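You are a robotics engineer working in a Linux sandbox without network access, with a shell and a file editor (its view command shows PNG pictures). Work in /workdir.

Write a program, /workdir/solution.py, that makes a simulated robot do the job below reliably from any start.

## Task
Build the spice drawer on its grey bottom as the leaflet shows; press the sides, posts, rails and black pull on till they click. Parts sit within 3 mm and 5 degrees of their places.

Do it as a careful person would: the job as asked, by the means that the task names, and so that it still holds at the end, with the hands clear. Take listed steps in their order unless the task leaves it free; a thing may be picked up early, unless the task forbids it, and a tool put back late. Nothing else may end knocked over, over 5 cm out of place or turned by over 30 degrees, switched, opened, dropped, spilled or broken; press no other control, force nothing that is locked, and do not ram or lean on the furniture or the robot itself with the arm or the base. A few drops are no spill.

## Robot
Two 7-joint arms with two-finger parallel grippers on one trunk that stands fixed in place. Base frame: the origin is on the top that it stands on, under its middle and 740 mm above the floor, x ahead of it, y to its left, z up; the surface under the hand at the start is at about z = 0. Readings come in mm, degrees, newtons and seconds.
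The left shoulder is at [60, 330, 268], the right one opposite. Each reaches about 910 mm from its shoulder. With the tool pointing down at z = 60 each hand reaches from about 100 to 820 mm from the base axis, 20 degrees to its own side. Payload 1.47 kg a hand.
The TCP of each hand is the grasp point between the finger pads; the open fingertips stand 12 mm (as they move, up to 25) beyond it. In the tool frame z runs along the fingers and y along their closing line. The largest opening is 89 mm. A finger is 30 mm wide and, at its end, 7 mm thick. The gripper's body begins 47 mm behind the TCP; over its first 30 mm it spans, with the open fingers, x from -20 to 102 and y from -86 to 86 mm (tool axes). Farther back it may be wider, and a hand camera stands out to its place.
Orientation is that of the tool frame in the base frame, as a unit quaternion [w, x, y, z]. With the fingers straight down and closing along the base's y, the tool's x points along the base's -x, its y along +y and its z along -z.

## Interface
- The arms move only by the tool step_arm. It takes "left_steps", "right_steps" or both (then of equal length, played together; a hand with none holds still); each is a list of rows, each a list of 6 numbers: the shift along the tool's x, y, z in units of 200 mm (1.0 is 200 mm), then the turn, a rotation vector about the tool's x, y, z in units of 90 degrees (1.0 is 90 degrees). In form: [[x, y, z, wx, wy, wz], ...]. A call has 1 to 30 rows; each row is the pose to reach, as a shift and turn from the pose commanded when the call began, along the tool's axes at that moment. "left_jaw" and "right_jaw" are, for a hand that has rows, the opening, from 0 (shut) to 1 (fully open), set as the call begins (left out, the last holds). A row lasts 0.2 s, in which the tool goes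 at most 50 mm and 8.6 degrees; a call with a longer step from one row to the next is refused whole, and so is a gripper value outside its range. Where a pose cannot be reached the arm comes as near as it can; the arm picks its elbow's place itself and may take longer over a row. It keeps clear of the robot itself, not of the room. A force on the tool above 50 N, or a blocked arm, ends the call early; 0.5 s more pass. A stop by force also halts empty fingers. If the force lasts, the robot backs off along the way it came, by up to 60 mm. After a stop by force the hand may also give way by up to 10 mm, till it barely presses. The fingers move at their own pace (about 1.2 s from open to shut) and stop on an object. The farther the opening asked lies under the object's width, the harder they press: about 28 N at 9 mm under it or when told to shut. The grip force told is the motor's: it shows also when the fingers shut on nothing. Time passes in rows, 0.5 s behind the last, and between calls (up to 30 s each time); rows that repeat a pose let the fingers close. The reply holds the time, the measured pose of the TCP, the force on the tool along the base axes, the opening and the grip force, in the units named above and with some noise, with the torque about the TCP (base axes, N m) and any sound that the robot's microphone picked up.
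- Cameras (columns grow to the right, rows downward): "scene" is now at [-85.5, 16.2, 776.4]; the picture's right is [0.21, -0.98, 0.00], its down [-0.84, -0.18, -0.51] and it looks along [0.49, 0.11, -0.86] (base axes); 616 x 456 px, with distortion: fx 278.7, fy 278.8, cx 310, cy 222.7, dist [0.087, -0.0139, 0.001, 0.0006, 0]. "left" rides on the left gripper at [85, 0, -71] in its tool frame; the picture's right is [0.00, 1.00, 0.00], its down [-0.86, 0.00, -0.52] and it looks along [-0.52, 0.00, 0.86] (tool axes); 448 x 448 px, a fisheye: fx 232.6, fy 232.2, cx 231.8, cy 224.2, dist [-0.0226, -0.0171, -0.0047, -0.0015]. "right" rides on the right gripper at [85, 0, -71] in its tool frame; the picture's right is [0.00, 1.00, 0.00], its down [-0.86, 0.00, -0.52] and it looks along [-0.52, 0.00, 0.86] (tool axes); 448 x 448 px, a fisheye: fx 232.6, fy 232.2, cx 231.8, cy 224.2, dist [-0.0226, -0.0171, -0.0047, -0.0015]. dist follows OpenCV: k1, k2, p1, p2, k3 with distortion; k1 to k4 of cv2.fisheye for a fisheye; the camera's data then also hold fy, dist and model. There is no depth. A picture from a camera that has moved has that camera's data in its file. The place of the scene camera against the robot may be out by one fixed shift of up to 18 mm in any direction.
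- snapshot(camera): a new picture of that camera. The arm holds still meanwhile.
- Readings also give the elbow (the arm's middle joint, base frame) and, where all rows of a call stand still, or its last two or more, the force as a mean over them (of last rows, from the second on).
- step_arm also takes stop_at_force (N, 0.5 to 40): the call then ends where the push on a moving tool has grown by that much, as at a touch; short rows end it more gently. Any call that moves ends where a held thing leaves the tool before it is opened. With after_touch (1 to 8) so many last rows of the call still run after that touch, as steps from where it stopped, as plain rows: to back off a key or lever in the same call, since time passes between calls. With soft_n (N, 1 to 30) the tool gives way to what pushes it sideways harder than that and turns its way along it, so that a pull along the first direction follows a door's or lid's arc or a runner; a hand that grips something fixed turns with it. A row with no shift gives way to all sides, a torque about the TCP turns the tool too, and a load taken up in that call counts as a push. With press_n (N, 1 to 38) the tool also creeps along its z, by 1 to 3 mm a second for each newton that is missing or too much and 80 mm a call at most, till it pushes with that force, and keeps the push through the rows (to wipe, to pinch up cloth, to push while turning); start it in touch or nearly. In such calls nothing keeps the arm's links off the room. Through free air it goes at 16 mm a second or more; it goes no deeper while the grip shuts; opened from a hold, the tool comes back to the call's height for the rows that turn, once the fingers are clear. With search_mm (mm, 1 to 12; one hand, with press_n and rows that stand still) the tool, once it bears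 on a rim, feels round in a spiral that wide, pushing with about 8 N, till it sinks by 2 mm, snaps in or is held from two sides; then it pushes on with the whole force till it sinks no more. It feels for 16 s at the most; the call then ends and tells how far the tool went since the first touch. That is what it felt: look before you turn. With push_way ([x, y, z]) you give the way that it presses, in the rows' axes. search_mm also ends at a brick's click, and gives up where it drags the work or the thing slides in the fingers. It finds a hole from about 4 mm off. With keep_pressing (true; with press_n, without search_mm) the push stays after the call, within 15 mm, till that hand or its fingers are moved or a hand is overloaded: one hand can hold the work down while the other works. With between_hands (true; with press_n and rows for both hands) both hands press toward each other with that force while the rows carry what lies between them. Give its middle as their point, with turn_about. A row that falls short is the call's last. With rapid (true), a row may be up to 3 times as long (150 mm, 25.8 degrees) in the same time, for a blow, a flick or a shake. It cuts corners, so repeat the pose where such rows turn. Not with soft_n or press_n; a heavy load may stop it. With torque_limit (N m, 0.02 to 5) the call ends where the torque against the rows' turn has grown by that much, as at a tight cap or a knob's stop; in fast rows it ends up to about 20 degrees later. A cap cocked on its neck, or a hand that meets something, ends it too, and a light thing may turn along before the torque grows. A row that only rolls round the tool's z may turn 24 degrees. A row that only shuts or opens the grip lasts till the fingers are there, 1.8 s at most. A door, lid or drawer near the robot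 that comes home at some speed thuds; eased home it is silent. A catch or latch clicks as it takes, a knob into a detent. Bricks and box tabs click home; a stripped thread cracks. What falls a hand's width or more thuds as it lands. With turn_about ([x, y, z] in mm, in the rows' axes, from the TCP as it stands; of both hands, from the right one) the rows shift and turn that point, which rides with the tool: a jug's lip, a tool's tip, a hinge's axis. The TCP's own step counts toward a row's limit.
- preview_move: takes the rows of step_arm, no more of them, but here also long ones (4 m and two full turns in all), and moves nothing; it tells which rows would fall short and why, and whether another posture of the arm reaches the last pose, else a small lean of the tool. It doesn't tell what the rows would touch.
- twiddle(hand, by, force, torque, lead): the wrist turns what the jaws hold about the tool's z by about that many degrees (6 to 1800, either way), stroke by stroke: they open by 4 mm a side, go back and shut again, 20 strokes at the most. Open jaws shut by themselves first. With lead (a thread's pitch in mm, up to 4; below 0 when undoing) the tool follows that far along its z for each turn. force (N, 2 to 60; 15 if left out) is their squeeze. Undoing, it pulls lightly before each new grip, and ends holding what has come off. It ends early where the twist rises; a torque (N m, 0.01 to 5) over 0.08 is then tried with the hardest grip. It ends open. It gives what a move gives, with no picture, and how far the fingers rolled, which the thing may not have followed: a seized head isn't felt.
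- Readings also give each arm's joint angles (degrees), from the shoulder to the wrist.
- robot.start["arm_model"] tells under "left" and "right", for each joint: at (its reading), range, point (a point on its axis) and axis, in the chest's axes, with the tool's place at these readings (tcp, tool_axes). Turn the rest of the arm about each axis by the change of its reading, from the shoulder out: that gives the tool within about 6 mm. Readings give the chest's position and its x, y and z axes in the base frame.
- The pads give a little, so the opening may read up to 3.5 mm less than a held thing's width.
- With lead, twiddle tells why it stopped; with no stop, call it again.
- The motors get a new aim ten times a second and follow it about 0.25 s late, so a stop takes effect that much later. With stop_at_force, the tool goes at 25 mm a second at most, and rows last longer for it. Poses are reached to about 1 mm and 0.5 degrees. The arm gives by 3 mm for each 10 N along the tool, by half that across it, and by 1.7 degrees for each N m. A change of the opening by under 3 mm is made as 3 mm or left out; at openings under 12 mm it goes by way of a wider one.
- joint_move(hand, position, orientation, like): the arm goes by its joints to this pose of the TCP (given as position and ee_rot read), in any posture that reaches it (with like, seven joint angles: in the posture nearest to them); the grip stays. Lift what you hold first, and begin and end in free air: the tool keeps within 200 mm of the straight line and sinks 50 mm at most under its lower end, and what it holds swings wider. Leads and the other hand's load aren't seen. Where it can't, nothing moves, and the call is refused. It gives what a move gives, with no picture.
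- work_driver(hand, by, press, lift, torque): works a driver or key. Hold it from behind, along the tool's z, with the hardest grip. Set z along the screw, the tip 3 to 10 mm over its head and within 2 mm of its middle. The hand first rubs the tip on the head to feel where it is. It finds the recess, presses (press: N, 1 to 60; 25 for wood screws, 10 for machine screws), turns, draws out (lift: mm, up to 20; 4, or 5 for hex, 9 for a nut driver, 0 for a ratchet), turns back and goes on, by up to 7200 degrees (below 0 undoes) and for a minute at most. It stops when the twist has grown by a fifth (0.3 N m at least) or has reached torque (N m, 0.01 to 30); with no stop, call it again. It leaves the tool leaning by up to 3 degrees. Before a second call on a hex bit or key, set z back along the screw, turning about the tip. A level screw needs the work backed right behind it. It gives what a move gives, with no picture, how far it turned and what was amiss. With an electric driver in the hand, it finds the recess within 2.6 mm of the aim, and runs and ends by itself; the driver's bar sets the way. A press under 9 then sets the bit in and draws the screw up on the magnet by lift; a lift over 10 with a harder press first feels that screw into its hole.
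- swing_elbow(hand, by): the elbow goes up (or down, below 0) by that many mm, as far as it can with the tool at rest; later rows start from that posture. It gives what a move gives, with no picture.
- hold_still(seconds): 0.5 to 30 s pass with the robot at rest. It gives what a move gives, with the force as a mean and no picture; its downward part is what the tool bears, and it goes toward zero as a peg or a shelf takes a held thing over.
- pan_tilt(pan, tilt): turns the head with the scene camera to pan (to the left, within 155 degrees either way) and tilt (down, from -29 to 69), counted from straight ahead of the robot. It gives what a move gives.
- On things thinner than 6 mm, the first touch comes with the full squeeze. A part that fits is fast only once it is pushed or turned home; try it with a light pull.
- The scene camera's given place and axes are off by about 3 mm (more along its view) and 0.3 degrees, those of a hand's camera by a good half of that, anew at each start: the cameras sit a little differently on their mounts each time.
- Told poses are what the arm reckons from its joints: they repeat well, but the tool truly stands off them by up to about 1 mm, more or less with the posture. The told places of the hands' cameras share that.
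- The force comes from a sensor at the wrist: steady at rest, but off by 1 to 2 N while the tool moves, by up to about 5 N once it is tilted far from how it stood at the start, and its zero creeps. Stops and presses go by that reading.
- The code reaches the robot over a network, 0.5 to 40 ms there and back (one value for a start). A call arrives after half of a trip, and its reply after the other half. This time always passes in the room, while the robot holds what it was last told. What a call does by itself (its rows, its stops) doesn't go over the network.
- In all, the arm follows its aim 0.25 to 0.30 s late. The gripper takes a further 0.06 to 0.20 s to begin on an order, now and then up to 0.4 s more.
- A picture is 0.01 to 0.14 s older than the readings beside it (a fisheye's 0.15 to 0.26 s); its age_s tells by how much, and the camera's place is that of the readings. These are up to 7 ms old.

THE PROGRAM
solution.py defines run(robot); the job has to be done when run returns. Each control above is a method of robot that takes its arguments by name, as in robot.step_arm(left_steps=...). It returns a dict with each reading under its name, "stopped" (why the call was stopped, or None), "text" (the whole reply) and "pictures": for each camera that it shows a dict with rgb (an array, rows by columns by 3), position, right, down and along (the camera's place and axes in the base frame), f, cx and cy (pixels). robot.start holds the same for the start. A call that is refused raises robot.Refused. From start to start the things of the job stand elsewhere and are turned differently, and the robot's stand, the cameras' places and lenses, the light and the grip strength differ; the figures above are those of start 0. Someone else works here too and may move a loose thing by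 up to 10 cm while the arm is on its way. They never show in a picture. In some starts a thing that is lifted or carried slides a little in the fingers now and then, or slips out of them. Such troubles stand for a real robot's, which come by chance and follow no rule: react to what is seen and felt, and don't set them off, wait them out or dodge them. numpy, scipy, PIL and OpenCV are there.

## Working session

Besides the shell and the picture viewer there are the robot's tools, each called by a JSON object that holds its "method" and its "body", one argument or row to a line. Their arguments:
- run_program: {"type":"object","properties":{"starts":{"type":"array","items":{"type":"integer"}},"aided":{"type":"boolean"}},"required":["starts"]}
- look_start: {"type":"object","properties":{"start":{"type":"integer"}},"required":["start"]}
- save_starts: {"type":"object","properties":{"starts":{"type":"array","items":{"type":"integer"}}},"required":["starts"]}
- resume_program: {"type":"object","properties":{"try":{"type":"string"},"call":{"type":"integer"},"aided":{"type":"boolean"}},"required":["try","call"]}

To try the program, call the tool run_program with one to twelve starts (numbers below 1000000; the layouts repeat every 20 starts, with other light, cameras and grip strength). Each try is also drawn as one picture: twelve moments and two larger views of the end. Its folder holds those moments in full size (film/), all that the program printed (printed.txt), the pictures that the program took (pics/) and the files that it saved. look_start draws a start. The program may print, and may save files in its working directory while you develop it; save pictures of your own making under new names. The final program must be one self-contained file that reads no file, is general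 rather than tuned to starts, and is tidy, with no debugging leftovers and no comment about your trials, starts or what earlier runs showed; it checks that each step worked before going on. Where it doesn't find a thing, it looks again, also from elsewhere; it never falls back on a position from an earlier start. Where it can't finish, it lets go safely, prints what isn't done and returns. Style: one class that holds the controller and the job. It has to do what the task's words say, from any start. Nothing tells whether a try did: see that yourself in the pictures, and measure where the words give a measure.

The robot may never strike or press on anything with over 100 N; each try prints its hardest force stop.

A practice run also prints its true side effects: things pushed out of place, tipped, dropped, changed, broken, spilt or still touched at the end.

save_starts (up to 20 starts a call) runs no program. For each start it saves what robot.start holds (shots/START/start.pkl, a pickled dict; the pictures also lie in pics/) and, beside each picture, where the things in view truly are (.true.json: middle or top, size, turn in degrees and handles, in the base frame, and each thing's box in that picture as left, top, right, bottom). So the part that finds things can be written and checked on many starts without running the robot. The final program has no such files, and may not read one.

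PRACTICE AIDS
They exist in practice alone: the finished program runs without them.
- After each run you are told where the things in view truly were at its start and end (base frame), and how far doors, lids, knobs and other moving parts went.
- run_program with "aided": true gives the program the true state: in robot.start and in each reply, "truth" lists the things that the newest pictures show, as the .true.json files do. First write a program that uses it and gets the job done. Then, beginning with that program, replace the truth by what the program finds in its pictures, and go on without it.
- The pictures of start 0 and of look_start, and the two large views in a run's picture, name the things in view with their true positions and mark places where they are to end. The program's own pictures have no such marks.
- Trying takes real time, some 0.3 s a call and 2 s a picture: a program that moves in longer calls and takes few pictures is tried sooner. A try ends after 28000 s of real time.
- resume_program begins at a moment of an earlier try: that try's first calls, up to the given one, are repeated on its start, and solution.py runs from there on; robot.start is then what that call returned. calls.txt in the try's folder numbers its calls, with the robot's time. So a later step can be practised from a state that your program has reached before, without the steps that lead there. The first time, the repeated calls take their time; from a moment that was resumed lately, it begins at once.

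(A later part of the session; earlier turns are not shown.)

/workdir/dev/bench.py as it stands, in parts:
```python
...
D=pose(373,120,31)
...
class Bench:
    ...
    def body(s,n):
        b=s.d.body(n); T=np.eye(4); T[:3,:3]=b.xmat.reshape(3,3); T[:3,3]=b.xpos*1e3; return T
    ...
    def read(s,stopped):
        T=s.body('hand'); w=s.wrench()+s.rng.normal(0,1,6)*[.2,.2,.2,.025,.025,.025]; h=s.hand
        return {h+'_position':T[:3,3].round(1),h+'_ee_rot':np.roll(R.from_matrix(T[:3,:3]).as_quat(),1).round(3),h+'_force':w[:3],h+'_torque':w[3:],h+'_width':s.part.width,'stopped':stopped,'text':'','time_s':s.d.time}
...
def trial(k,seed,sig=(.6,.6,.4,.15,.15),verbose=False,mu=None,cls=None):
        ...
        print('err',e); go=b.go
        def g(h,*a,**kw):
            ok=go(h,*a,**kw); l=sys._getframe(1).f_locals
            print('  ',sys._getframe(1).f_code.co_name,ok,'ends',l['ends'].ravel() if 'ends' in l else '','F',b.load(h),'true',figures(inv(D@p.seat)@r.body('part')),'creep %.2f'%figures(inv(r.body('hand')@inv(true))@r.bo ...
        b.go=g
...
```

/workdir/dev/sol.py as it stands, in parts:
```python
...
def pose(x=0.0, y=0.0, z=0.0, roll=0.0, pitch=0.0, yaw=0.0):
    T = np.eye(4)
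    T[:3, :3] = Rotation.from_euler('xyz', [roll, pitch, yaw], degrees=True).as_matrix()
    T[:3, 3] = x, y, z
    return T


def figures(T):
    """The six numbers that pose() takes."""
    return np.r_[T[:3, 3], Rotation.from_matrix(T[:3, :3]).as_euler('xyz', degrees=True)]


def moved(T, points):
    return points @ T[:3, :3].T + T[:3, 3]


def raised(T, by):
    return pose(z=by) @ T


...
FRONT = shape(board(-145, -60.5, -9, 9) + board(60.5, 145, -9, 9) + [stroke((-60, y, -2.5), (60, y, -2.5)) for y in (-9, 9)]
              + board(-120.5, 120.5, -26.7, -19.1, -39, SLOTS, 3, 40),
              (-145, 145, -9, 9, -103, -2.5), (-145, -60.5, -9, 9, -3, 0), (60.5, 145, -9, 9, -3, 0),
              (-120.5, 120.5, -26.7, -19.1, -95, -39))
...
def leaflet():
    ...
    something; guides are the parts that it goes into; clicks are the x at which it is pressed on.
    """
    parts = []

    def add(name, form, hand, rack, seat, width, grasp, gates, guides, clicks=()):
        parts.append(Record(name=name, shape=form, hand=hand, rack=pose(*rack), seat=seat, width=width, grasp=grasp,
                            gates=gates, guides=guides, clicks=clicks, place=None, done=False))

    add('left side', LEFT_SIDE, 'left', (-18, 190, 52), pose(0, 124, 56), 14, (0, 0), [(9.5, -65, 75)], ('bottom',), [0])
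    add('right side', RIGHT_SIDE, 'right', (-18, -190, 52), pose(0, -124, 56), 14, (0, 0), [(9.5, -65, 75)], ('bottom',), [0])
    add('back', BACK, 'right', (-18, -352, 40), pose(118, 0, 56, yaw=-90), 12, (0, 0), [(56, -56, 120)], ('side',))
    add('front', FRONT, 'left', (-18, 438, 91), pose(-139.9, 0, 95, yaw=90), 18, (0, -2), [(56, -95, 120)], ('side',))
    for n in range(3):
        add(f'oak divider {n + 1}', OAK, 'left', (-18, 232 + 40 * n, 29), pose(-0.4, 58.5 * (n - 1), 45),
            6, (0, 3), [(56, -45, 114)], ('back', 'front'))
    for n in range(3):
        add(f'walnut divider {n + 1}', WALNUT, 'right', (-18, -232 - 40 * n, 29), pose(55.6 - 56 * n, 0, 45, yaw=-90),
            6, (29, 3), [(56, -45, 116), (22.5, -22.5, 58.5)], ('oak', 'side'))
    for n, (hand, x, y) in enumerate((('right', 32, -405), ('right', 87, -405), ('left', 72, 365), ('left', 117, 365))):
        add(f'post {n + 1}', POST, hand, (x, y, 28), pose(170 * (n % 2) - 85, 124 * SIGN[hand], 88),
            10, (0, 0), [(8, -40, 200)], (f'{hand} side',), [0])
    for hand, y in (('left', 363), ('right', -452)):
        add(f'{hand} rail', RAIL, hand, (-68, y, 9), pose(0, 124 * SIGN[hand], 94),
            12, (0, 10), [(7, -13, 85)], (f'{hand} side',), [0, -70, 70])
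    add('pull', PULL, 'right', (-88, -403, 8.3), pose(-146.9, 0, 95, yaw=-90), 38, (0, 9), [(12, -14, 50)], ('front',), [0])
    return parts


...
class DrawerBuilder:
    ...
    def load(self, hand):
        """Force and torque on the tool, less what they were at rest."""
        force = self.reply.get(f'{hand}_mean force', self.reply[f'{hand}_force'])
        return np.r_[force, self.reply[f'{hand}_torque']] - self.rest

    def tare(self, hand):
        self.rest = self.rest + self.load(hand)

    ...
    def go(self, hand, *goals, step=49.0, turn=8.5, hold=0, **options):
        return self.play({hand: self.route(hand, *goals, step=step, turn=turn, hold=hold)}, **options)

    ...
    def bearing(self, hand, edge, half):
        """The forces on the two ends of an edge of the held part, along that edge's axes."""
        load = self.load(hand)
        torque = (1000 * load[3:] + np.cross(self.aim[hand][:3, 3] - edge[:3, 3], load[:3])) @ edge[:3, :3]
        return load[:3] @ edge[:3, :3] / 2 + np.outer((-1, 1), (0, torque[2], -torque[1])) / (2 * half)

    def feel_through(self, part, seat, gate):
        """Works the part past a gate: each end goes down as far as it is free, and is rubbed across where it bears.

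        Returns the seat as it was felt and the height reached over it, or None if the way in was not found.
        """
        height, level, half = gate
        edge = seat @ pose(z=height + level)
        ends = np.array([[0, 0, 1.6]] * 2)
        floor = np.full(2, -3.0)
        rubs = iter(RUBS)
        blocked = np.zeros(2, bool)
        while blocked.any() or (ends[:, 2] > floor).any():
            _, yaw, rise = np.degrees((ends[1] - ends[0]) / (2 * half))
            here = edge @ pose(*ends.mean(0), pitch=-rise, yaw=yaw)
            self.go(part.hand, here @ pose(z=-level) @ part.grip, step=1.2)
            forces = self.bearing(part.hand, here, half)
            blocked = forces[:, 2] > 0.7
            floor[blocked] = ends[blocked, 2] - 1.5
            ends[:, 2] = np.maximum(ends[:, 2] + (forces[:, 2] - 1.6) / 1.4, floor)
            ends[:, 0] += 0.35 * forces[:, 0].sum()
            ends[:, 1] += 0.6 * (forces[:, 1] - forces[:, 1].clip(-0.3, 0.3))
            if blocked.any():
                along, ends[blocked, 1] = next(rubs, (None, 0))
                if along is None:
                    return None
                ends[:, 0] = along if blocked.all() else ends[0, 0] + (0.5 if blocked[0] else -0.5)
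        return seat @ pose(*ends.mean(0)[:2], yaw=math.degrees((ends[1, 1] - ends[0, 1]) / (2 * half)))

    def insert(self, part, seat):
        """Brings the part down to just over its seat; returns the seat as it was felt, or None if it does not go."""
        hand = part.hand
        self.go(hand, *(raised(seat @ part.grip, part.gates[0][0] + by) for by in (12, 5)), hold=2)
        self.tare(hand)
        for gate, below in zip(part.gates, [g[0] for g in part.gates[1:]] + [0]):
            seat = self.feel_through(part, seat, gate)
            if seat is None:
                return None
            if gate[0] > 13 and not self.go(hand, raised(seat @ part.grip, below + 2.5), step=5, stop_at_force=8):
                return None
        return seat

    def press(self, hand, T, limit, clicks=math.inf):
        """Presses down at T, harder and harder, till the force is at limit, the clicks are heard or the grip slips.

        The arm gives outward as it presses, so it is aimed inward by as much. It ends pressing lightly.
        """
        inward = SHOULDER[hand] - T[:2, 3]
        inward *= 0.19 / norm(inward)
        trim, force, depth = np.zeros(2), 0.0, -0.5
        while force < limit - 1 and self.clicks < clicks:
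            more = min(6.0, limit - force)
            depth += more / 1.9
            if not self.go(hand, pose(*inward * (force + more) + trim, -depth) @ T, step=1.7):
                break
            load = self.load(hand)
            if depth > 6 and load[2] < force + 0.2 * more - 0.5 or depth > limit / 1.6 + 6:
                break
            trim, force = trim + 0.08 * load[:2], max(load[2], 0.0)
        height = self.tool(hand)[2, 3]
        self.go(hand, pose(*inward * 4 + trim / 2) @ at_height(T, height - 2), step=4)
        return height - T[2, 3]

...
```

```bash
cd /workdir && for s in 2 7; do python dev/bench.py v 2 $s | cut -c1-190; done; python dev/bench.py v 3 3 | cut -c1-190;python dev/bench.py v 3 5 | cut -c1-190
```

```text
err [ 0.11 -0.31 -0.17 -0.37  0.27]
   insert True ends  F [-0.11  0.19 -1.06  0.03 -0.05  0.03] true [ 0.2  -0.12 60.22 -0.04  0.41  0.37] creep 0.00
   feel_through True ends [0.  0.  1.6 0.  0.  1.6] F [ 0.09 -0.37  0.09 -0.    0.03  0.01] true [ 0.2  -0.64 57.09  0.11  0.37  0.37] creep 0.00
   feel_through True ends [0.13 0.   0.54 0.13 0.   0.44] F [ 0.29 -0.06  0.54 -0.03  0.04  0.02] true [-0.1  -0.64 55.98  0.11  0.4   0.22] creep 0.00
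   feel_through True ends [ 0.15  0.   -0.48  0.15  0.   -0.45] F [ 0.12 -0.62  1.    0.06  0.03 -0.04] true [ 0.14 -0.64 55.28  0.11  0.55  0.22] creep 0.03
   feel_through True ends [ 0.87  1.6  -0.98  0.87  0.   -1.51] F [-0.77 -0.43  1.83  0.15  0.11  0.1 ] true [ 0.87 -0.01 54.74 -0.3   0.79  0.17] creep 0.18
   feel_through True ends [ 1.52 -1.6  -0.97  1.52  0.   -2.5 ] F [ 0.28  2.03  0.65 -0.04  0.06 -0.05] true [ 1.39 -1.4  55.12  0.08  0.91  0.56] creep 0.17
   feel_through True ends [ 0.31 -1.56 -2.34  0.31  2.4  -2.96] F [-1.75 -3.51  3.71  0.07  0.19 -0.25] true [ 1.   -0.51 54.65 -0.53  0.83  0.63] creep 0.37
   feel_through True ends [ 0.   -2.4  -1.35  0.   -2.4  -3.58] F [ 2.37 -1.06  0.42 -0.07 -0.1   0.23] true [ 1.1  -2.19 54.    0.2   1.18  0.84] creep 0.41
   feel_through True ends [ 0.37 -2.4  -2.38  0.37 -1.3  -4.46] F [ 0.27 -2.15  2.88  0.12  0.08  0.1 ] true [ 0.7  -1.92 53.28 -0.05  1.53  0.82] creep 0.47
   feel_through True ends [ 1.62  2.4  -1.77  1.62 -1.16 -4.46] F [-1.14  3.53  1.34  0.02  0.07  0.1 ] true [ 2.35  0.27 52.36 -0.28  1.84 -0.15] creep 0.59
   feel_through True ends [-0.12  1.98 -2.99 -0.12 -2.4  -4.6 ] F [ 0.43 -3.74  0.31 -0.02  0.03  0.23] true [ 0.92 -0.12 52.16  0.11  1.65 -0.14] creep 0.67
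   feel_through True ends [ 1.69  2.4  -3.44  1.69 -1.85 -5.96] F [ 1.57  1.46  0.6  -0.05 -0.04  0.24] true [ 2.1   0.07 51.42 -0.08  1.84 -0.15] creep 0.62
   feel_through True ends [ 0.67  2.4  -4.49  0.67 -2.4  -6.5 ] F [ 0.13 -1.45  1.24 -0.03  0.03  0.24] true [ 1.39 -0.2  50.48  0.23  1.73 -0.14] creep 0.61
   feel_through True ends [ 1.67  3.   -5.04  1.67 -1.94 -7.33] F [-1.51  3.14  1.27  0.03  0.13  0.31] true [ 1.91  0.2  49.84 -0.21  1.59 -0.15] creep 0.67
   feel_through True ends [ 0.08  1.94 -5.99  0.08 -3.   -7.6 ] F [ 2.64 -1.99 -0.03 -0.08 -0.09  0.3 ] true [ 0.99 -0.29 49.39  0.28  1.53 -0.12] creep 0.61
   feel_through True ends [ 0.76  1.94 -5.99  0.76 -1.64 -8.83] F [ 0.09  0.42  0.68 -0.07  0.06  0.13] true [ 1.71 -0.01 48.54  0.01  1.69 -0.14] creep 0.51
   feel_through True ends [ 0.11  1.82 -5.99  0.11  3.   -9.45] F [-7.85 -2.81  2.45 -0.06  0.42 -0.24] true [ 1.66  1.08 48.54 -0.9   1.72 -0.03] creep 0.53
   feel_through True ends [-2.   -3.   -5.96 -2.   -3.   -9.98] F [12.67 -7.28  0.78 -0.09 -0.46 -0.23] true [ 0.51 -1.16 47.6   0.99  1.6   0.04] creep 0.40
(False, False, 18, 3, np.float64(0.4024649299490103), np.float64(1.5981926123650456), array([ 0.11, -0.31, -0.17, -0.37,  0.27]))
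err [ 0.    0.18 -0.11 -0.13 -0.07]
   insert True ends  F [ 0.27 -0.31 -0.84  0.   -0.02  0.05] true [-0.19  0.37 60.55  0.01  0.29  0.05] creep -0.00
   feel_through True ends [0.  0.  1.6 0.  0.  1.6] F [-0.27  0.22  0.06  0.01  0.02 -0.03] true [-0.41  0.01 56.99  0.01  0.16  0.08] creep -0.00
   feel_through True ends [-0.08  0.    0.48 -0.08  0.    0.48] F [ 0.09  0.05  0.71  0.   -0.02  0.02] true [-0.38  0.09 56.12 -0.05  0.14 -0.16] creep -0.01
   feel_through True ends [-0.1   0.   -0.41 -0.1   0.   -0.41] F [-1.14 -1.01  1.29  0.15 -0.    0.06] true [-0.23  0.34 55.49 -0.09  0.45 -0.12] creep 0.05
   feel_through True ends [ 0.76  1.6  -0.48  0.76 -0.   -1.71] F [-1.6   0.78  1.32  0.11  0.04 -0.04] true [ 0.63  1.07 54.74 -0.12  0.81 -0.32] creep 0.15
   feel_through True ends [ 0.99 -1.6  -0.94  0.99 -0.4  -2.59] F [ 3.76  0.68  1.75  0.04 -0.2  -0.12] true [ 0.65 -0.51 54.55  0.22  0.76  0.  ] creep 0.24
   feel_through True ends [ 0.    2.4  -1.46  0.    2.4  -3.11] F [-10.41  -2.63   2.48  -0.1    0.53  -0.1 ] true [ 0.91  1.26 53.84 -1.01  0.63 -0.01] creep 0.21
   feel_through True ends [ 0.   -2.4  -1.59  0.   -2.4  -3.49] F [ 7.81 -1.62  1.58  0.07 -0.39 -0.07] true [ 0.09 -1.21 53.27  0.96  0.7   0.01] creep 0.26
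   feel_through True ends [ 1.06  2.4  -1.68  1.06 -0.4  -4.54] F [-2.51  2.7  -0.61  0.02  0.11  0.23] true [ 1.2   0.46 52.91 -0.28  0.82 -0.06] creep 0.26
   insert False ends  F [-0.41  0.56  0.55 -0.   -0.04  0.05] true [ 0.91  0.37 16.5  -0.23  1.5  -0.01] creep 0.96
(False, False, 10, 1, np.float64(0.957823196475263), np.float64(1.5012186518366701), array([ 0.  ,  0.18, -0.11, -0.13, -0.07]))
err [ 1.22 -1.53  0.17 -0.09 -0.07]
   insert True ends  F [-0.9  -0.39 10.44  0.05  0.01 -0.02] true [ 1.04 -1.54 64.39 -0.06 -0.   -0.01] creep -0.05
   feel_through True ends [0.  0.  1.6 0.  0.  1.6] F [-0.35 -3.52 12.04 -0.1  -0.12  0.01] true [ 1.08 -1.57 64.39 -0.04 -0.   -0.01] creep -0.07
   feel_through True ends [0.   1.6  4.08 0.   1.6  5.44] F [ 3.94 -0.27  0.67 -0.16 -0.4   0.  ] true [ 1.05 -0.57 64.31 -0.6  -0.   -0.01] creep -0.05
   feel_through True ends [ 0.41 -1.6   3.57  0.41  0.61  4.14] F [-1.17 -1.83  3.94 -0.13  0.04 -0.22] true [ 1.07 -1.86 64.42  0.11 -0.   -0.01] creep -0.02
   feel_through True ends [0.   2.4  3.71 0.   2.4  4.52] F [ 5.34  0.88  4.38 -0.08 -0.63  0.05] true [ 1.04  0.35 64.22 -1.1  -0.   -0.01] creep 0.05
   feel_through True ends [ 0.   -2.4   4.63  0.   -2.4   4.45] F [-4.41  1.5   2.88  0.05  0.43  0.06] true [ 1.02 -2.94 64.5   0.71  0.   -0.01] creep 0.01
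   feel_through True ends [1.   2.4  4.77 1.   2.4  4.08] F [ 4.75 -4.22  0.19 -0.01 -0.53  0.19] true [ 1.42  0.64 64.23 -1.08 -0.01 -0.16] creep -0.15
   feel_through True ends [-0.97  0.68  3.13 -0.97 -2.4   4.15] F [-1.15  6.64  3.54 -0.18  0.09  0.29] true [ 1.02 -1.69 64.44  0.21  0.   -0.18] creep 0.01
   feel_through True ends [ 1.85  2.4   5.63  1.85 -1.47  2.58] F [ 0.5  -3.34 -8.75  0.29  0.02  0.  ] true [ 2.87 -1.26 60.37  0.05 -2.1  -0.88] creep -2.33
   insert False ends  F [ 0.78 -1.69 -9.83 -0.04  0.01  0.  ] true [ -3.85  -0.64  31.41  -0.09 -17.24  -1.07] creep -17.01
(False, False, 10, 4, np.float64(-17.00902573288324), np.float64(-17.23655877535127), array([ 1.22, -1.53,  0.17, -0.09, -0.07]))
err [-0.48 -0.79 -0.1   0.06  0.17]
   insert True ends  F [-0.24  2.56  0.8  -0.38  0.02 -0.03] true [ 0.64 -0.71 61.48  0.21  1.45  0.4 ] creep 0.74
   feel_through True ends [0.  0.  1.6 0.  0.  1.6] F [-0.09  0.55  0.35  0.03 -0.03 -0.01] true [ 0.79 -0.69 58.25  0.09  3.06  0.33] creep 2.33
   feel_through True ends [0.19 0.   0.66 0.19 0.   0.5 ] F [ 0.69  0.48  0.79  0.01 -0.11  0.13] true [ 0.97 -0.69 57.28 -0.17  3.54  0.07] creep 2.82
   feel_through True ends [ 0.36 -0.35 -0.1   0.36  0.   -0.45] F [-0.18  0.86  0.81  0.01 -0.04  0.1 ] true [ 1.07 -0.88 56.55 -0.07  3.92  0.06] creep 3.20
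   feel_through True ends [ 0.66 -0.37 -0.75  0.66  0.13 -1.51] F [ 0.08  1.36  0.57 -0.04  0.02  0.06] true [ 2.47 -0.77 55.14 -0.14  4.58  0.06] creep 3.76
   feel_through True ends [ 1.64  1.6  -1.18  1.64  0.13 -2.96] F [ 1.86  0.46 -0.8   0.   -0.18  0.25] true [ 3.4  -0.19 53.94 -0.41  5.13  0.09] creep 4.10
   insert False ends  F [ 0.2  -0.86 -0.11  0.34 -0.06  0.07] true [ 7.07  0.5  27.25 -0.07 14.58 -0.07] creep 13.66
(False, False, 7, 7, np.float64(13.66364179351815), np.float64(14.581515551496357), array([-0.48, -0.79, -0.1 ,  0.06,  0.17]))
```

```bash
cd /workdir && python - <<'E'
import re
p='/workdir/dev/sol.py'; s=open(p).read()
a=s.index('    def feel_through(self'); b=s.index('    def press(self')
new='''    def feel_through(self, part, seat, gate):
        """Works the part past a gate: each end goes down as far as it is free, and is rubbed across where it bears.

        Returns the seat as it was felt, or None if the way in was not found.
        """
        height, level, half, rub = gate
        edge = seat @ pose(z=height + level)
        outward = np.array([-1, 1])
        along, across, over = 0.0, np.zeros(2), np.full(2, 1.5)
        floor, way, reach = np.full(2, -3.0), np.ones(2), np.full(2, 1.4)
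        for _ in range(30):
            yaw, pitch = np.degrees(np.array([across, -over]) @ outward / (2 * half))
            here = edge @ pose(along, across.mean(), over.mean(), pitch=pitch, yaw=yaw)
            self.go(part.hand, here @ pose(z=-level) @ part.grip)
            endwise, sideways, upward = self.bearing(part.hand, here, half).T * half / 150
            endwise = endwise.sum()
            walled = np.hypot(sideways, np.maximum(0, -outward * endwise))
            bears = upward > np.maximum(0.5, walled)
            if (upward < 0.5).all() and (over <= floor).all():
                return seat @ pose(along, across.mean(), yaw=yaw)
            floor = np.where(bears, over - 1.5, floor)
            over = np.where(bears, over + upward - 1, np.maximum(over - 1, floor))
            turn = bears & (across * way >= reach)
            reach, way = reach + 0.7 * turn, np.where(turn, -way, way)
            way = np.where(np.abs(sideways) > np.maximum(upward, 0.5), np.sign(sideways), way)
            across = across + np.where(bears, way * rub, 0.7 * sideways)
            along += 0.5 * endwise - 0.4 * outward @ bears
        return None

    def insert(self, part, seat):
        """Brings the part down to just over its seat; returns the seat as it was felt, or None if it does not go."""
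        hand = part.hand
        clear = seat @ pose(y=2.5 * (part.shape is FRONT)) @ part.grip
        self.go(hand, *(raised(clear, part.gates[0][0] + by) for by in (12, 4)), hold=2)
        self.tare(hand)
        for gate, below in zip(part.gates, [g[0] for g in part.gates[1:]] + [0]):
            seat = self.feel_through(part, seat, gate)
            if seat is None:
                return None
            if gate[0] > 13 and not self.go(hand, raised(seat @ part.grip, below + 2.5), step=5, stop_at_force=8):
                return None
        return seat

'''
s=s[:a]+new+s[b:]
s=re.sub(r"RUBS = .*?\n","",s,count=1)
s=s.replace("(9.5, -65, 75)","(9.5, -65, 75, 0.7)").replace("(56, -56, 120)","(56, -56, 120, 0.7)").replace("(56, -95, 120)","(56, -95, 120, 0.7)")
s=s.replace("(56, -45, 114)","(56, -45, 114, 0.7)").replace("[(56, -45, 116), (22.5, -22.5, 58.5)]","[(56, -45, 116, 0), (22.5, -22.5, 58.5, 0.7)]").replace("(8, -40, 200)","(8, -40, 100, 0.7)").replace("(7, -13, 85)","(7, -13, 85, 0.7)").replace("(12, -14, 50)","(12, -14, 50, 0.7)")
open(p,'w').write(s)
p='/workdir/dev/bench.py'; s=open(p).read()
s=s.replace("""'ends',l['ends'].ravel() if 'ends' in l else '','F',b.load(h)""","""np.r_[l['along'],l['across'],l['over']] if 'over' in l else '','F',np.delete(b.bearing(h,l['here'],l['half']).T.ravel()*[2,1,1,1,1,1],1) if 'here' in l else b.load(h)""")
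s=s.replace("""figures(inv(D@p.seat)@r.body('part')),'creep""","""np.delete(tr(l),1) if 'half' in l else figures(inv(D@p.seat)@r.body('part')),'creep""")
s=s.replace("        def g(h,*a,**kw):","        def tr(l): return (sol.moved(inv(D@p.seat)@r.body('part'),np.array([[-l['half'],0,l['level']],[l['half'],0,l['level']]]))-[[-l['half'],0,l['level']+l['height']],[l['half'],0,l['level']+l['height']]]).T.ravel()\n        def g(h,*a,**kw):")
s=s.replace("sys._getframe(1).f_code.co_name,ok","sys._getframe(1).f_code.co_name[:4],int(ok)")
open(p,'w').write(s)
E
time python dev/bench.py 2,3,5,8 40
```

```text
back ok 35/40 false 0 calls 15.3 max 31 popped 17 creep 0.61 max 2.99 tilt max 3.47 bad [9, 13, 27, 30, 32]
front ok 37/40 false 0 calls 16.0 max 31 popped 19 creep 0.36 max 1.68 tilt max 1.80 bad [22, 23, 27]
oak divider 2 ok 35/40 false 0 calls 15.4 max 31 popped 0 creep 0.74 max 5.33 tilt max 5.16 bad [2, 7, 9, 26, 32]
walnut divider 2 ok 19/40 false 4 calls 23.0 max 44 popped 15 creep 1.78 max 7.08 tilt max 3.29 bad [2, 3, 4, 6, 8, 9, 11, 13, 15, 16, 17, 19, 20, 22, 23, 26, 27, 30, 34, 35, 39]
real	3m45.073s
user	7m14.222s
sys	0m0.217s
```

```bash
cd /workdir && echo "cmd: along acrossA acrossB overA overB | F: along, acrossA,B upA,B | true: along yA yB zA zB"; for s in 9 13; do python dev/bench.py v 2 $s | cut -c1-190; done; python dev/bench.py v 8 3 | cut -c1-190
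```

```text
cmd: along acrossA acrossB overA overB | F: along, acrossA,B upA,B | true: along yA yB zA zB
err [-0.48  0.15 -0.66  0.1   0.17]
   inse 1  F [-0.19 -0.04 -1.16  0.05 -0.03 -0.03] true [-0.24  0.44 59.01  0.13 -0.07 -0.16] creep -0.00
   feel 1 [0.  0.  0.  1.5 1.5] F [-0.49 -0.14  0.04 -0.23  0.47] true [-0.12  0.36  0.84  0.39  0.67] creep 0.00
   feel 1 [-0.19 -0.08  0.02  0.5   0.5 ] F [0.52 0.31 0.84 1.85 1.66] true [-0.13  0.35  0.69  0.37  0.37] creep 0.02
   feel 1 [0.01 0.62 0.72 0.98 0.83] F [-0.13 -0.96 -0.64  1.88  2.1 ] true [-0.12  0.36  0.7   0.4   0.4 ] creep 0.04
   feel 1 [-0.04  1.32  1.42  1.48  1.51] F [ 0.41 -0.02  0.1   0.4   0.31] true [-0.45  1.2   1.83  0.39  0.39] creep 0.05
   feel 1 [0.13 1.31 1.47 0.48 0.51] F [-0.03 -0.18 -0.04  1.87  2.32] true [-0.45  1.19  1.82  0.38  0.39] creep 0.06
   feel 1 [0.11 2.01 0.77 0.97 1.36] F [-0.49 -0.59  0.43  0.9   1.13] true [-0.42  1.37  1.81  0.39  0.39] creep 0.07
   feel 1 [-0.08  1.31  0.07  0.69  1.26] F [-0.29  0.28  1.01  0.34  1.39] true [-0.42  1.37  1.17  0.37  0.37] creep 0.05
   feel 1 [-0.6   1.47 -0.63 -0.31  1.38] F [ 3.33 -0.48  0.51  2.78  0.67] true [-0.76  1.38  0.66  0.39  0.38] creep 0.12
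   feel 1 [ 0.33  1.2  -1.33 -0.53  0.91] F [1.43 0.4  0.79 1.74 0.66] true [-0.53  1.38 -0.3   0.37  0.12] creep 0.20
   feel 1 [ 1.31  0.5  -0.88 -0.14 -0.09] F [-1.59  0.48  0.45  1.27  1.11] true [ 0.52  0.97 -0.3   0.38 -1.01] creep 0.33
   feel 1 [ 1.07 -0.2  -0.63 -0.12 -0.12] F [-2.15  0.65  0.05  0.84  1.65] true [ 0.55  0.9  -0.3   0.39 -0.93] creep 0.41
   feel 1 [ 0.61 -0.9  -0.61 -0.45 -0.12] F [-0.23  0.64  0.42  0.5   0.31] true [ 0.21 -0.3  -0.29 -0.24 -1.38] creep 0.46
   feel 1 [ 0.52 -0.54 -0.37 -1.45 -0.12] F [-0.03  1.03  0.    0.51  0.05] true [ 0.39 -0.3  -0.03 -1.31 -1.58] creep 0.51
   feel 1 [ 0.5   0.04 -0.37 -1.62 -0.12] F [-0.26  0.06 -0.21 -0.05  0.37] true [ 0.47 -0.16  0.3  -1.68 -1.54] creep 0.52
   inse 0  F [-0.01  4.29  0.5   0.02  0.01  0.02] true [-2.33 -0.18 14.74 -0.07 -3.14  0.  ] creep -2.93
(False, False, 16, 3, np.float64(-2.9290706555085495), np.float64(-3.1404833118873263), array([-0.48,  0.15, -0.66,  0.1 ,  0.17]))
err [ 1.1  -1.85  0.38  0.01  0.2 ]
   inse 1  F [ 0.15  0.05 -0.92  0.01 -0.02  0.01] true [ 0.94 -1.44 59.93 -0.05  0.06  0.12] creep 0.00
   feel 1 [0.  0.  0.  1.5 1.5] F [ 0.17 -0.02 -0.01 -0.02 -0.2 ] true [ 0.88 -2.57 -1.36  1.57  1.3 ] creep 0.00
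   feel 1 [ 0.07 -0.01 -0.01  0.5   0.5 ] F [-0.16 -0.1  -0.04 -0.44  0.12] true [ 0.89 -2.51 -1.3   0.56  0.4 ] creep -0.00
   feel 1 [ 0.01 -0.07 -0.03 -0.5  -0.5 ] F [-0.22  0.51  0.14  1.56  1.6 ] true [ 0.89 -2.58 -1.3   0.4   0.41] creep -0.02
   feel 1 [-0.08  0.63  0.67 -0.25 -0.22] F [-0.15 -0.81 -1.08  1.41  1.42] true [ 0.88 -2.57 -1.29  0.38  0.41] creep -0.03
   feel 1 [-0.14  1.33  1.37 -0.12 -0.09] F [-0.   -1.18 -0.5   1.76  0.41] true [ 0.94 -2.61 -0.48  0.35  0.45] creep 0.07
   feel 1 [ 0.26  2.03  1.09  0.29 -1.09] F [-2.02 -0.38  0.38  0.09  2.71] true [ 1.68 -1.12 -0.49  0.4   0.4 ] creep 0.01
   feel 1 [-0.95  1.82  1.79 -0.71  0.08] F [ 1.71  0.42 -0.22  2.22  0.56] true [ 0.59 -1.21 -0.43  0.39  0.41] creep 0.04
   feel 1 [ 0.13  1.12  1.67  0.06 -0.92] F [-1.79  0.3  -0.47  0.66  2.11] true [ 1.63 -1.51 -0.31  0.39  0.4 ] creep 0.00
   feel 1 [-0.58  0.42  0.97 -0.41 -0.24] F [1.73 0.82 0.39 1.93 0.66] true [ 1.24 -1.8  -0.51  0.41  0.41] creep 0.00
   feel 1 [ 0.11 -0.28  0.27  0.14 -0.71] F [-1.63  0.78  1.1   0.34  1.97] true [ 1.69 -2.44 -0.98  0.41  0.41] creep -0.02
   feel 1 [-0.95  0.16 -0.43 -0.86 -0.13] F [ 1.72 -0.34  0.18  2.12  0.42] true [ 0.79 -2.39 -2.11  0.39  0.41] creep 0.03
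   feel 1 [ 0.14  0.86 -0.33 -0.17 -1.13] F [-1.82 -0.23  0.65  0.04  2.1 ] true [ 1.66 -2.02 -2.26  0.4   0.4 ] creep -0.02
   feel 1 [-0.99  0.73 -1.03 -1.17 -0.45] F [ 1.7  -0.97 -0.28  2.    0.67] true [ 0.74 -1.54 -2.16  0.38  0.42] creep 0.03
   feel 1 [-0.31  1.43 -1.73 -0.57 -0.92] F [-1.58 -0.57  0.55  0.89  1.7 ] true [ 1.14 -0.77 -2.26  0.39  0.4 ] creep 0.03
   feel 1 [-0.94  2.13 -2.43 -0.85 -0.55] F [ 1.4  -0.7   0.26  1.69  0.76] true [ 0.89 -0.66 -3.14  0.4   0.4 ] creep 0.07
   feel 1 [-0.38  1.43 -1.73 -0.5  -0.95] F [-1.61 -0.01 -0.18  0.16  2.65] true [ 0.94 -0.54 -3.1   0.4   0.4 ] creep -0.07
   feel 1 [-1.42  1.42 -1.03 -1.5   0.17] F [ 2.51 -0.06 -0.35  2.43  0.46] true [-0.31 -0.58 -2.79  0.42  0.41] creep -0.04
   feel 1 [-0.42  1.39 -1.23 -2.35 -0.83] F [-4.55  0.39  0.23  2.28  3.92] true [ 0.04 -0.61 -2.8   0.38  0.4 ] creep -0.01
   feel 1 [-1.83  0.69 -1.1  -1.53 -1.83] F [ 0.41  1.19 -0.74  2.52  3.6 ] true [-0.16 -0.61 -2.81  0.4   0.39] creep -0.10
   feel 1 [-1.67 -0.01 -0.4  -0.51  0.05] F [ 0.02  0.76 -0.89  0.65  0.96] true [-0.58 -1.51 -1.71  0.42  0.42] creep -0.12
   feel 1 [-2.06  0.41  0.3  -1.51 -0.18] F [ 3.28  0.22 -0.03  2.71  0.87] true [-1.23 -1.6  -1.5   0.42  0.42] creep -0.08
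   feel 1 [-1.15  0.54  1.   -2.51 -0.48] F [-3.86 -0.51 -1.97  3.41  3.58] true [-0.91 -1.6  -1.37  0.38  0.39] creep 0.06
   feel 1 [-2.29  1.24 -0.1  -0.78 -1.48] F [-1.26 -1.73 -0.79  2.4   4.33] true [-0.99 -1.49 -1.36  0.4   0.38] creep 0.00
   feel 1 [-2.8   1.94  0.6   0.14  0.98] F [ 0.47 -0.72  0.02  1.03 -0.06] true [-1.96 -0.34 -0.73  0.41  1.03] creep 0.04
   feel 1 [-2.21  2.64  0.61 -0.03 -0.02] F [-1.3  -0.53 -0.4   0.83  1.11] true [-1.62 -0.22 -0.63  0.41  0.42] creep 0.08
   feel 1 [-2.33  3.34  0.38 -0.37 -1.02] F [-1.83 -1.26 -0.5   1.14  2.69] true [-1.62  0.42 -0.61  0.4   0.4 ] creep 0.02
   feel 1 [-3.46  2.63  1.08 -1.37  0.13] F [ 1.61  0.02 -0.48  2.12  0.06] true [-2.69  0.42 -0.32  0.4   0.53] creep 0.08
   feel 1 [-2.42  1.93  0.81 -0.68 -0.87] F [-0.38 -0.21 -0.17  0.69  0.18] true [-1.59  0.51  0.01  0.41 -0.47] creep 0.13
   feel 1 [-2.17  1.23  0.72 -1.12 -1.87] F [0.32 1.48 1.11 1.58 0.96] true [-1.6  -0.31 -0.3   0.41 -0.98] creep 0.17
   feel 1 [-1.64  0.53  1.34 -0.86 -2.52] F [-1.15  1.19 -0.06  0.43  0.05] true [-0.99 -0.3  -0.29  0.41 -2.26] creep 0.21
(False, False, 31, 1, np.float64(0.2127739884931109), np.float64(0.6365432479856405), array([ 1.1 , -1.85,  0.38,  0.01,  0.2 ]))
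err [ 1.22 -1.53  0.17 -0.09 -0.07]
   inse 1  F [ 0.05 -0.5  -0.25  0.   -0.04  0.  ] true [ 1.2  -1.   59.84  0.09  0.02 -0.14] creep -0.07
   feel 1 [0.  0.  0.  1.5 1.5] F [-0.29  0.2  -0.18 -0.06  0.21] true [ 1.4  -0.64 -1.2   0.8   1.8 ] creep -0.11
   feel 1 [-0.11  0.11 -0.1   0.5   0.5 ] F [-0.61 -0.12  0.12 -0.51  0.13] true [ 1.41 -0.88 -1.44 -0.29  0.85] creep -0.14
   feel 1 [-0.35  0.04 -0.03 -0.5  -0.5 ] F [-1.19  0.05  0.35 -0.46  0.73] true [ 1.47 -0.05 -1.54 -1.49  0.4 ] creep -0.24
   feel 1 [-0.81  0.07  0.16 -1.5  -1.5 ] F [-0.21  0.2   0.31 -0.24  1.62] true [ 1.08 -0.07 -1.5  -3.56  0.38] creep -0.62
   feel 1 [-1.29  0.18  0.16 -2.5  -1.24] F [-0.6  -0.12 -0.19 -0.16  0.2 ] true [ 0.09 -0.65 -2.27 -4.31  0.25] creep -0.68
   feel 1 [-1.52  0.11  0.06 -3.   -2.24] F [-0.63  0.1   0.01 -0.33  0.54] true [-0.01 -1.53 -1.73 -4.9  -0.71] creep -0.71
   feel 1 [-1.77  0.16  0.07 -3.   -3.  ] F [-0.49  0.22  0.17 -0.22  0.  ] true [ 0.04 -1.53 -1.73 -4.52 -0.94] creep -0.74
   inse 1  F [-0.28  0.56  0.    0.01  0.02 -0.02] true [-0.61 -1.64 24.91 -0.04 -0.89 -0.15] creep -0.78
   feel 1 [0.  0.  0.  1.5 1.5] F [-0.09 -0.01 -0.01  0.46 -0.3 ] true [-0.24 -1.4  -1.85  0.55  2.29] creep -0.74
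   feel 1 [-0.02 -0.   -0.    0.5   0.5 ] F [0.46 0.02 0.27 0.1  0.24] true [-0.35 -1.38 -1.82  0.14  1.06] creep -0.72
   feel 1 [ 0.07  0.    0.07 -0.5  -0.5 ] F [ 0.82 -0.96  0.37  0.57  0.45] true [-0.44 -1.16 -1.24 -0.14  0.29] creep -0.58
   feel 1 [ 0.23 -0.26  0.17 -1.5  -1.5 ] F [ 1.36 -0.24 -0.05  1.59  2.28] true [-0.46 -1.16 -1.19 -0.17 -0.1 ] creep -0.41
   feel 1 [ 0.5   0.44  0.87 -1.88 -1.61] F [ 1.55 -0.36 -0.39  1.42  1.73] true [-0.45 -1.08 -0.67 -0.16 -0.11] creep -0.23
   feel 1 [ 0.4   0.34  1.57 -2.88 -1.94] F [ 1.46  0.54 -1.53  2.37  3.01] true [-0.41 -1.08 -0.34 -0.15 -0.19] creep 0.03
   feel 1 [ 0.69  1.04  0.87 -2.96 -1.76] F [ 1.08 -0.32  1.74  2.46  4.22] true [-0.38 -0.93 -0.94 -0.1  -0.35] creep 0.34
   feel 1 [ 0.9   1.74  0.17 -3.   -1.11] F [-0.13 -0.21 -0.4   2.23  2.19] true [-0.35 -0.07 -1.68 -0.28 -0.1 ] creep 0.76
   feel 1 [ 0.87  1.04 -0.53 -3.13 -1.26] F [-0.08  0.88  1.82  1.77  2.79] true [-0.32 -0.13 -2.12 -0.22 -0.11] creep 0.87
   feel 1 [ 0.86  0.34 -1.23 -3.44 -1.17] F [-0.32  1.39  1.11  1.57  2.64] true [-0.26 -0.69 -2.84 -0.24 -0.11] creep 1.02
   feel 1 [ 0.79 -0.36 -1.93 -3.83 -1.14] F [-0.45  0.89  1.43  1.46  2.66] true [-0.2  -0.71 -2.84 -0.25 -0.1 ] creep 1.20
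   feel 1 [ 0.71 -1.06 -2.63 -4.26 -1.11] F [-1.89  1.78  0.8   1.45  2.51] true [ 0.29 -1.16 -3.53 -0.28 -0.08] creep 1.42
   feel 1 [-0.06 -0.57 -1.93 -5.26 -1.13] F [ 0.94  0.13 -0.43  2.38  3.57] true [-0.33 -1.23 -3.42 -0.34 -0.11] creep 1.71
   feel 1 [ 0.12  0.13 -1.23 -5.33 -0.73] F [ 0.49 -0.23 -1.72  2.67  4.77] true [-0.33 -1.28 -3.29 -0.32 -0.12] creep 1.94
   feel 1 [ 0.22  0.83 -0.53 -5.29  0.13] F [-0.01 -1.35 -1.31  2.54  2.35] true [-0.32 -1.15 -2.51 -0.35 -0.04] creep 2.21
   feel 1 [ 0.21  1.53  0.17 -5.3   0.04] F [ 0.06 -1.3  -1.17  1.96  3.21] true [-0.29 -0.4  -1.84 -0.25 -0.12] creep 2.40
   feel 1 [ 0.23  2.23  0.87 -5.54  0.3 ] F [-0.68 -1.04 -1.31  1.19  2.93] true [-0.21  0.33 -1.08 -0.26 -0.1 ] creep 2.59
   feel 1 [-0.31  1.94  1.57 -6.54  0.44] F [ 1.5   0.12 -0.2   0.74  0.17] true [-0.45  0.31 -0.41 -1.66 -0.93] creep 2.96
   feel 1 [-0.01  1.98  1.52 -6.8  -0.56] F [ 2.57 -0.2   0.39  0.37  0.01] true [-0.46  0.31 -0.4  -2.06 -2.01] creep 3.05
   feel 1 [ 0.49  1.92  1.62 -6.8  -1.2 ] F [-0.68 -0.34  0.06 -0.13 -0.38] true [-0.01  0.41 -0.18 -1.69 -2.4 ] creep 2.99
   inse 1  F [ 0.19 -3.81  7.32 -0.05  0.03 -0.05] true [ 1.83 -0.35  6.35 -0.1   3.19 -0.33] creep 3.10
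(np.False_, True, 30, 1, np.float64(3.1039597603340296), np.float64(3.1852039278885282), array([ 1.22, -1.53,  0.17, -0.09, -0.07]))
```

```bash
cd /workdir && python - <<'E'
import re,numpy as np
np.set_printoptions(precision=2,suppress=True,linewidth=170)
for l in open('runs/013_start21/dev.txt'):
    m=re.match(r'\s+#(\d+) feel h (\S+) \[(.*?)\] err \[(.*?)\] \[(.*?)\]',l)
    if not m: continue
    n=int(m[1])
    if not(103<=n<=120 or 231<=n<=248 or 76<=n<=85): continue
    w=np.array(m[5].split(),float); h=56 if n<100 else 93; ox=0 if n<100 else 22.9
    T=w[3:]*1000-np.cross([ox,0,-h],w[:3])
    L=np.array([w[0]/2-T[2]/240,w[2]/2+T[0]/240]); Rr=np.array([w[0]/2+T[2]/240,w[2]/2-T[0]/240])
    print(n,m[2],m[3].ljust(12),'along %.2f'%w[1],'left',L,'right',Rr,'roll resid %.0f'%T[1])
E
```

```text
76 0.3 0. 0.        along -0.26 left [-0.08  0.19] right [ 0.01 -0.18] roll resid -24
77 -1.0 0. 0.        along 0.84 left [-0.17  0.15] right [-0.    1.46] roll resid -60
78 -1.0  1.1 -0.     along 0.54 left [-0.23  0.01] right [-0.64  1.6 ] roll resid -9
79 -1.0 -1.1  0.     along 0.54 left [0.07 0.13] right [0.56 0.88] roll resid 35
80 -2.3 -1.1  0.     along 0.34 left [ 0.68 -0.22] right [ 1.35 -0.47] roll resid 104
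81 -3.6 -0.65  0.07  along -0.66 left [0.22 1.84] right [0.81 0.37] roll resid 108
82 -3.6 -1.1 -0.8    along 0.54 left [0.93 1.21] right [ 1.6 -0.2] roll resid 92
83 -3.6  1.1 -0.8    along 1.14 left [-0.94  0.52] right [-0.94  0.39] roll resid 45
84 -4.9  0.69 -0.55  along 1.14 left [-1.33  0.69] right [-1.33  1.22] roll resid -20
85 -6.2  0.1 -0.3    along 0.64 left [-0.65  0.51] right [-0.32  0.3 ] roll resid -14
103 0.3 0. 0.        along 0.08 left [0.13 0.07] right [0.11 0.05] roll resid 65
104 -1.0 0. 0.        along -0.22 left [-0.13  0.7 ] right [0.17 0.02] roll resid 30
105 -2.3 0. 0.        along -1.12 left [-0.3  2.3] right [0.34 0.02] roll resid 27
106 -2.3 -1.1 -0.     along -0.12 left [0.76 1.52] right [1.28 0.1 ] roll resid 67
107 -2.3 1.1 0.       along -0.02 left [-0.62  1.79] right [-0.04  0.03] roll resid 0
108 -2.3 1.1 0.8      along -0.82 left [-0.31  1.94] right [-0.15 -0.12] roll resid 49
109 -2.3 -1.1  0.8    along 0.28 left [0.92 0.93] right [ 1.62 -0.11] roll resid 15
110 -3.6 -0.54  0.86  along -0.92 left [-0.42  3.47] right [0.76 0.35] roll resid 29
111 -3.6 -1.1 -0.8    along 1.68 left [0.61 2.28] right [1.03 0.84] roll resid 44
112 -3.6  1.1 -0.8    along 0.28 left [-0.62  2.18] right [0.16 0.14] roll resid 90
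113 -3.6 -1.7  0.4    along -0.62 left [0.77 1.46] right [1.47 0.06] roll resid -7
114 -3.6 1.7 0.4      along 0.48 left [-0.25  1.  ] right [-0.51  0.12] roll resid 75
115 -3.6  1.7 -0.4    along 0.78 left [-0.01  1.07] right [-0.65  0.25] roll resid 59
116 -3.6 -1.7 -0.4    along -1.02 left [0.94 1.08] right [ 1.8  -0.46] roll resid 29
117 -4.9 -1.1  -0.63  along -0.62 left [0.15 2.71] right [1.19 0.81] roll resid 65
118 -4.9 -1.7  1.5    along -0.82 left [0.48 2.41] right [0.06 0.11] roll resid 8
119 -4.9 1.7 1.5      along 0.88 left [-0.4   0.73] right [-1.06  0.49] roll resid -28
120 -6.2 1.38 1.7     along -0.72 left [-0.61  3.3 ] right [-0.55  0.32] roll resid 5
231 0.3 0. 0.        along 0.29 left [0.01 0.02] right [-0.05  0.25] roll resid -8
232 -1.0 0. 0.        along -0.01 left [-0.1   1.11] right [ 0.06 -0.14] roll resid 28
233 -2.3 0. 0.        along -0.81 left [-0.52  4.11] right [-0.12  0.06] roll resid -34
234 -2.3 -1.1 -0.     along -1.11 left [0.59 4.25] right [-0.03 -0.28] roll resid -7
235 -2.3 1.1 0.       along -0.21 left [-1.12  3.47] right [-0.42  0.4 ] roll resid 65
236 -2.3 1.1 0.8      along -1.11 left [-1.28  3.89] right [-1.16  0.28] roll resid -81
237 -2.3 -1.1  0.8    along -0.61 left [0.91 2.75] right [-0.05  0.12] roll resid -14
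238 -2.3 -1.1 -0.8    along 0.69 left [0.32 1.88] right [-0.06  0.09] roll resid -11
239 -2.3  1.1 -0.8    along 0.59 left [-0.76  1.43] right [-0.78  0.14] roll resid -27
240 -2.3 -1.7   0.39  along -0.51 left [0.51 1.51] right [-0.15 -0.14] roll resid -55
241 -2.3 1.7  0.41    along -0.41 left [-0.94  2.05] right [-1.2  -0.18] roll resid -76
242 -2.3  1.7  -0.39  along 0.79 left [-0.31  1.4 ] right [-1.13  0.17] roll resid -68
243 -2.3 -1.7  -0.41  along 0.39 left [1.52 1.18] right [-0.06 -0.01] roll resid -27
244 -2.3 -1.71  1.49  along -0.61 left [1.32 1.84] right [-0.06  0.03] roll resid -30
245 -2.3 1.69 1.51    along 0.19 left [-0.58  1.33] right [-0.86  0.14] roll resid -10
246 -2.3  1.71 -1.49  along 0.29 left [-0.1   0.41] right [-0.74  0.06] roll resid -17
247 -3.6  1.71 -1.49  along -0.71 left [-0.29  2.59] right [-0.65  0.28] roll resid -22
248 -3.6 -1.69 -1.51  along 0.29 left [1.23 1.59] right [-0.07 -0.02] roll resid -6
```

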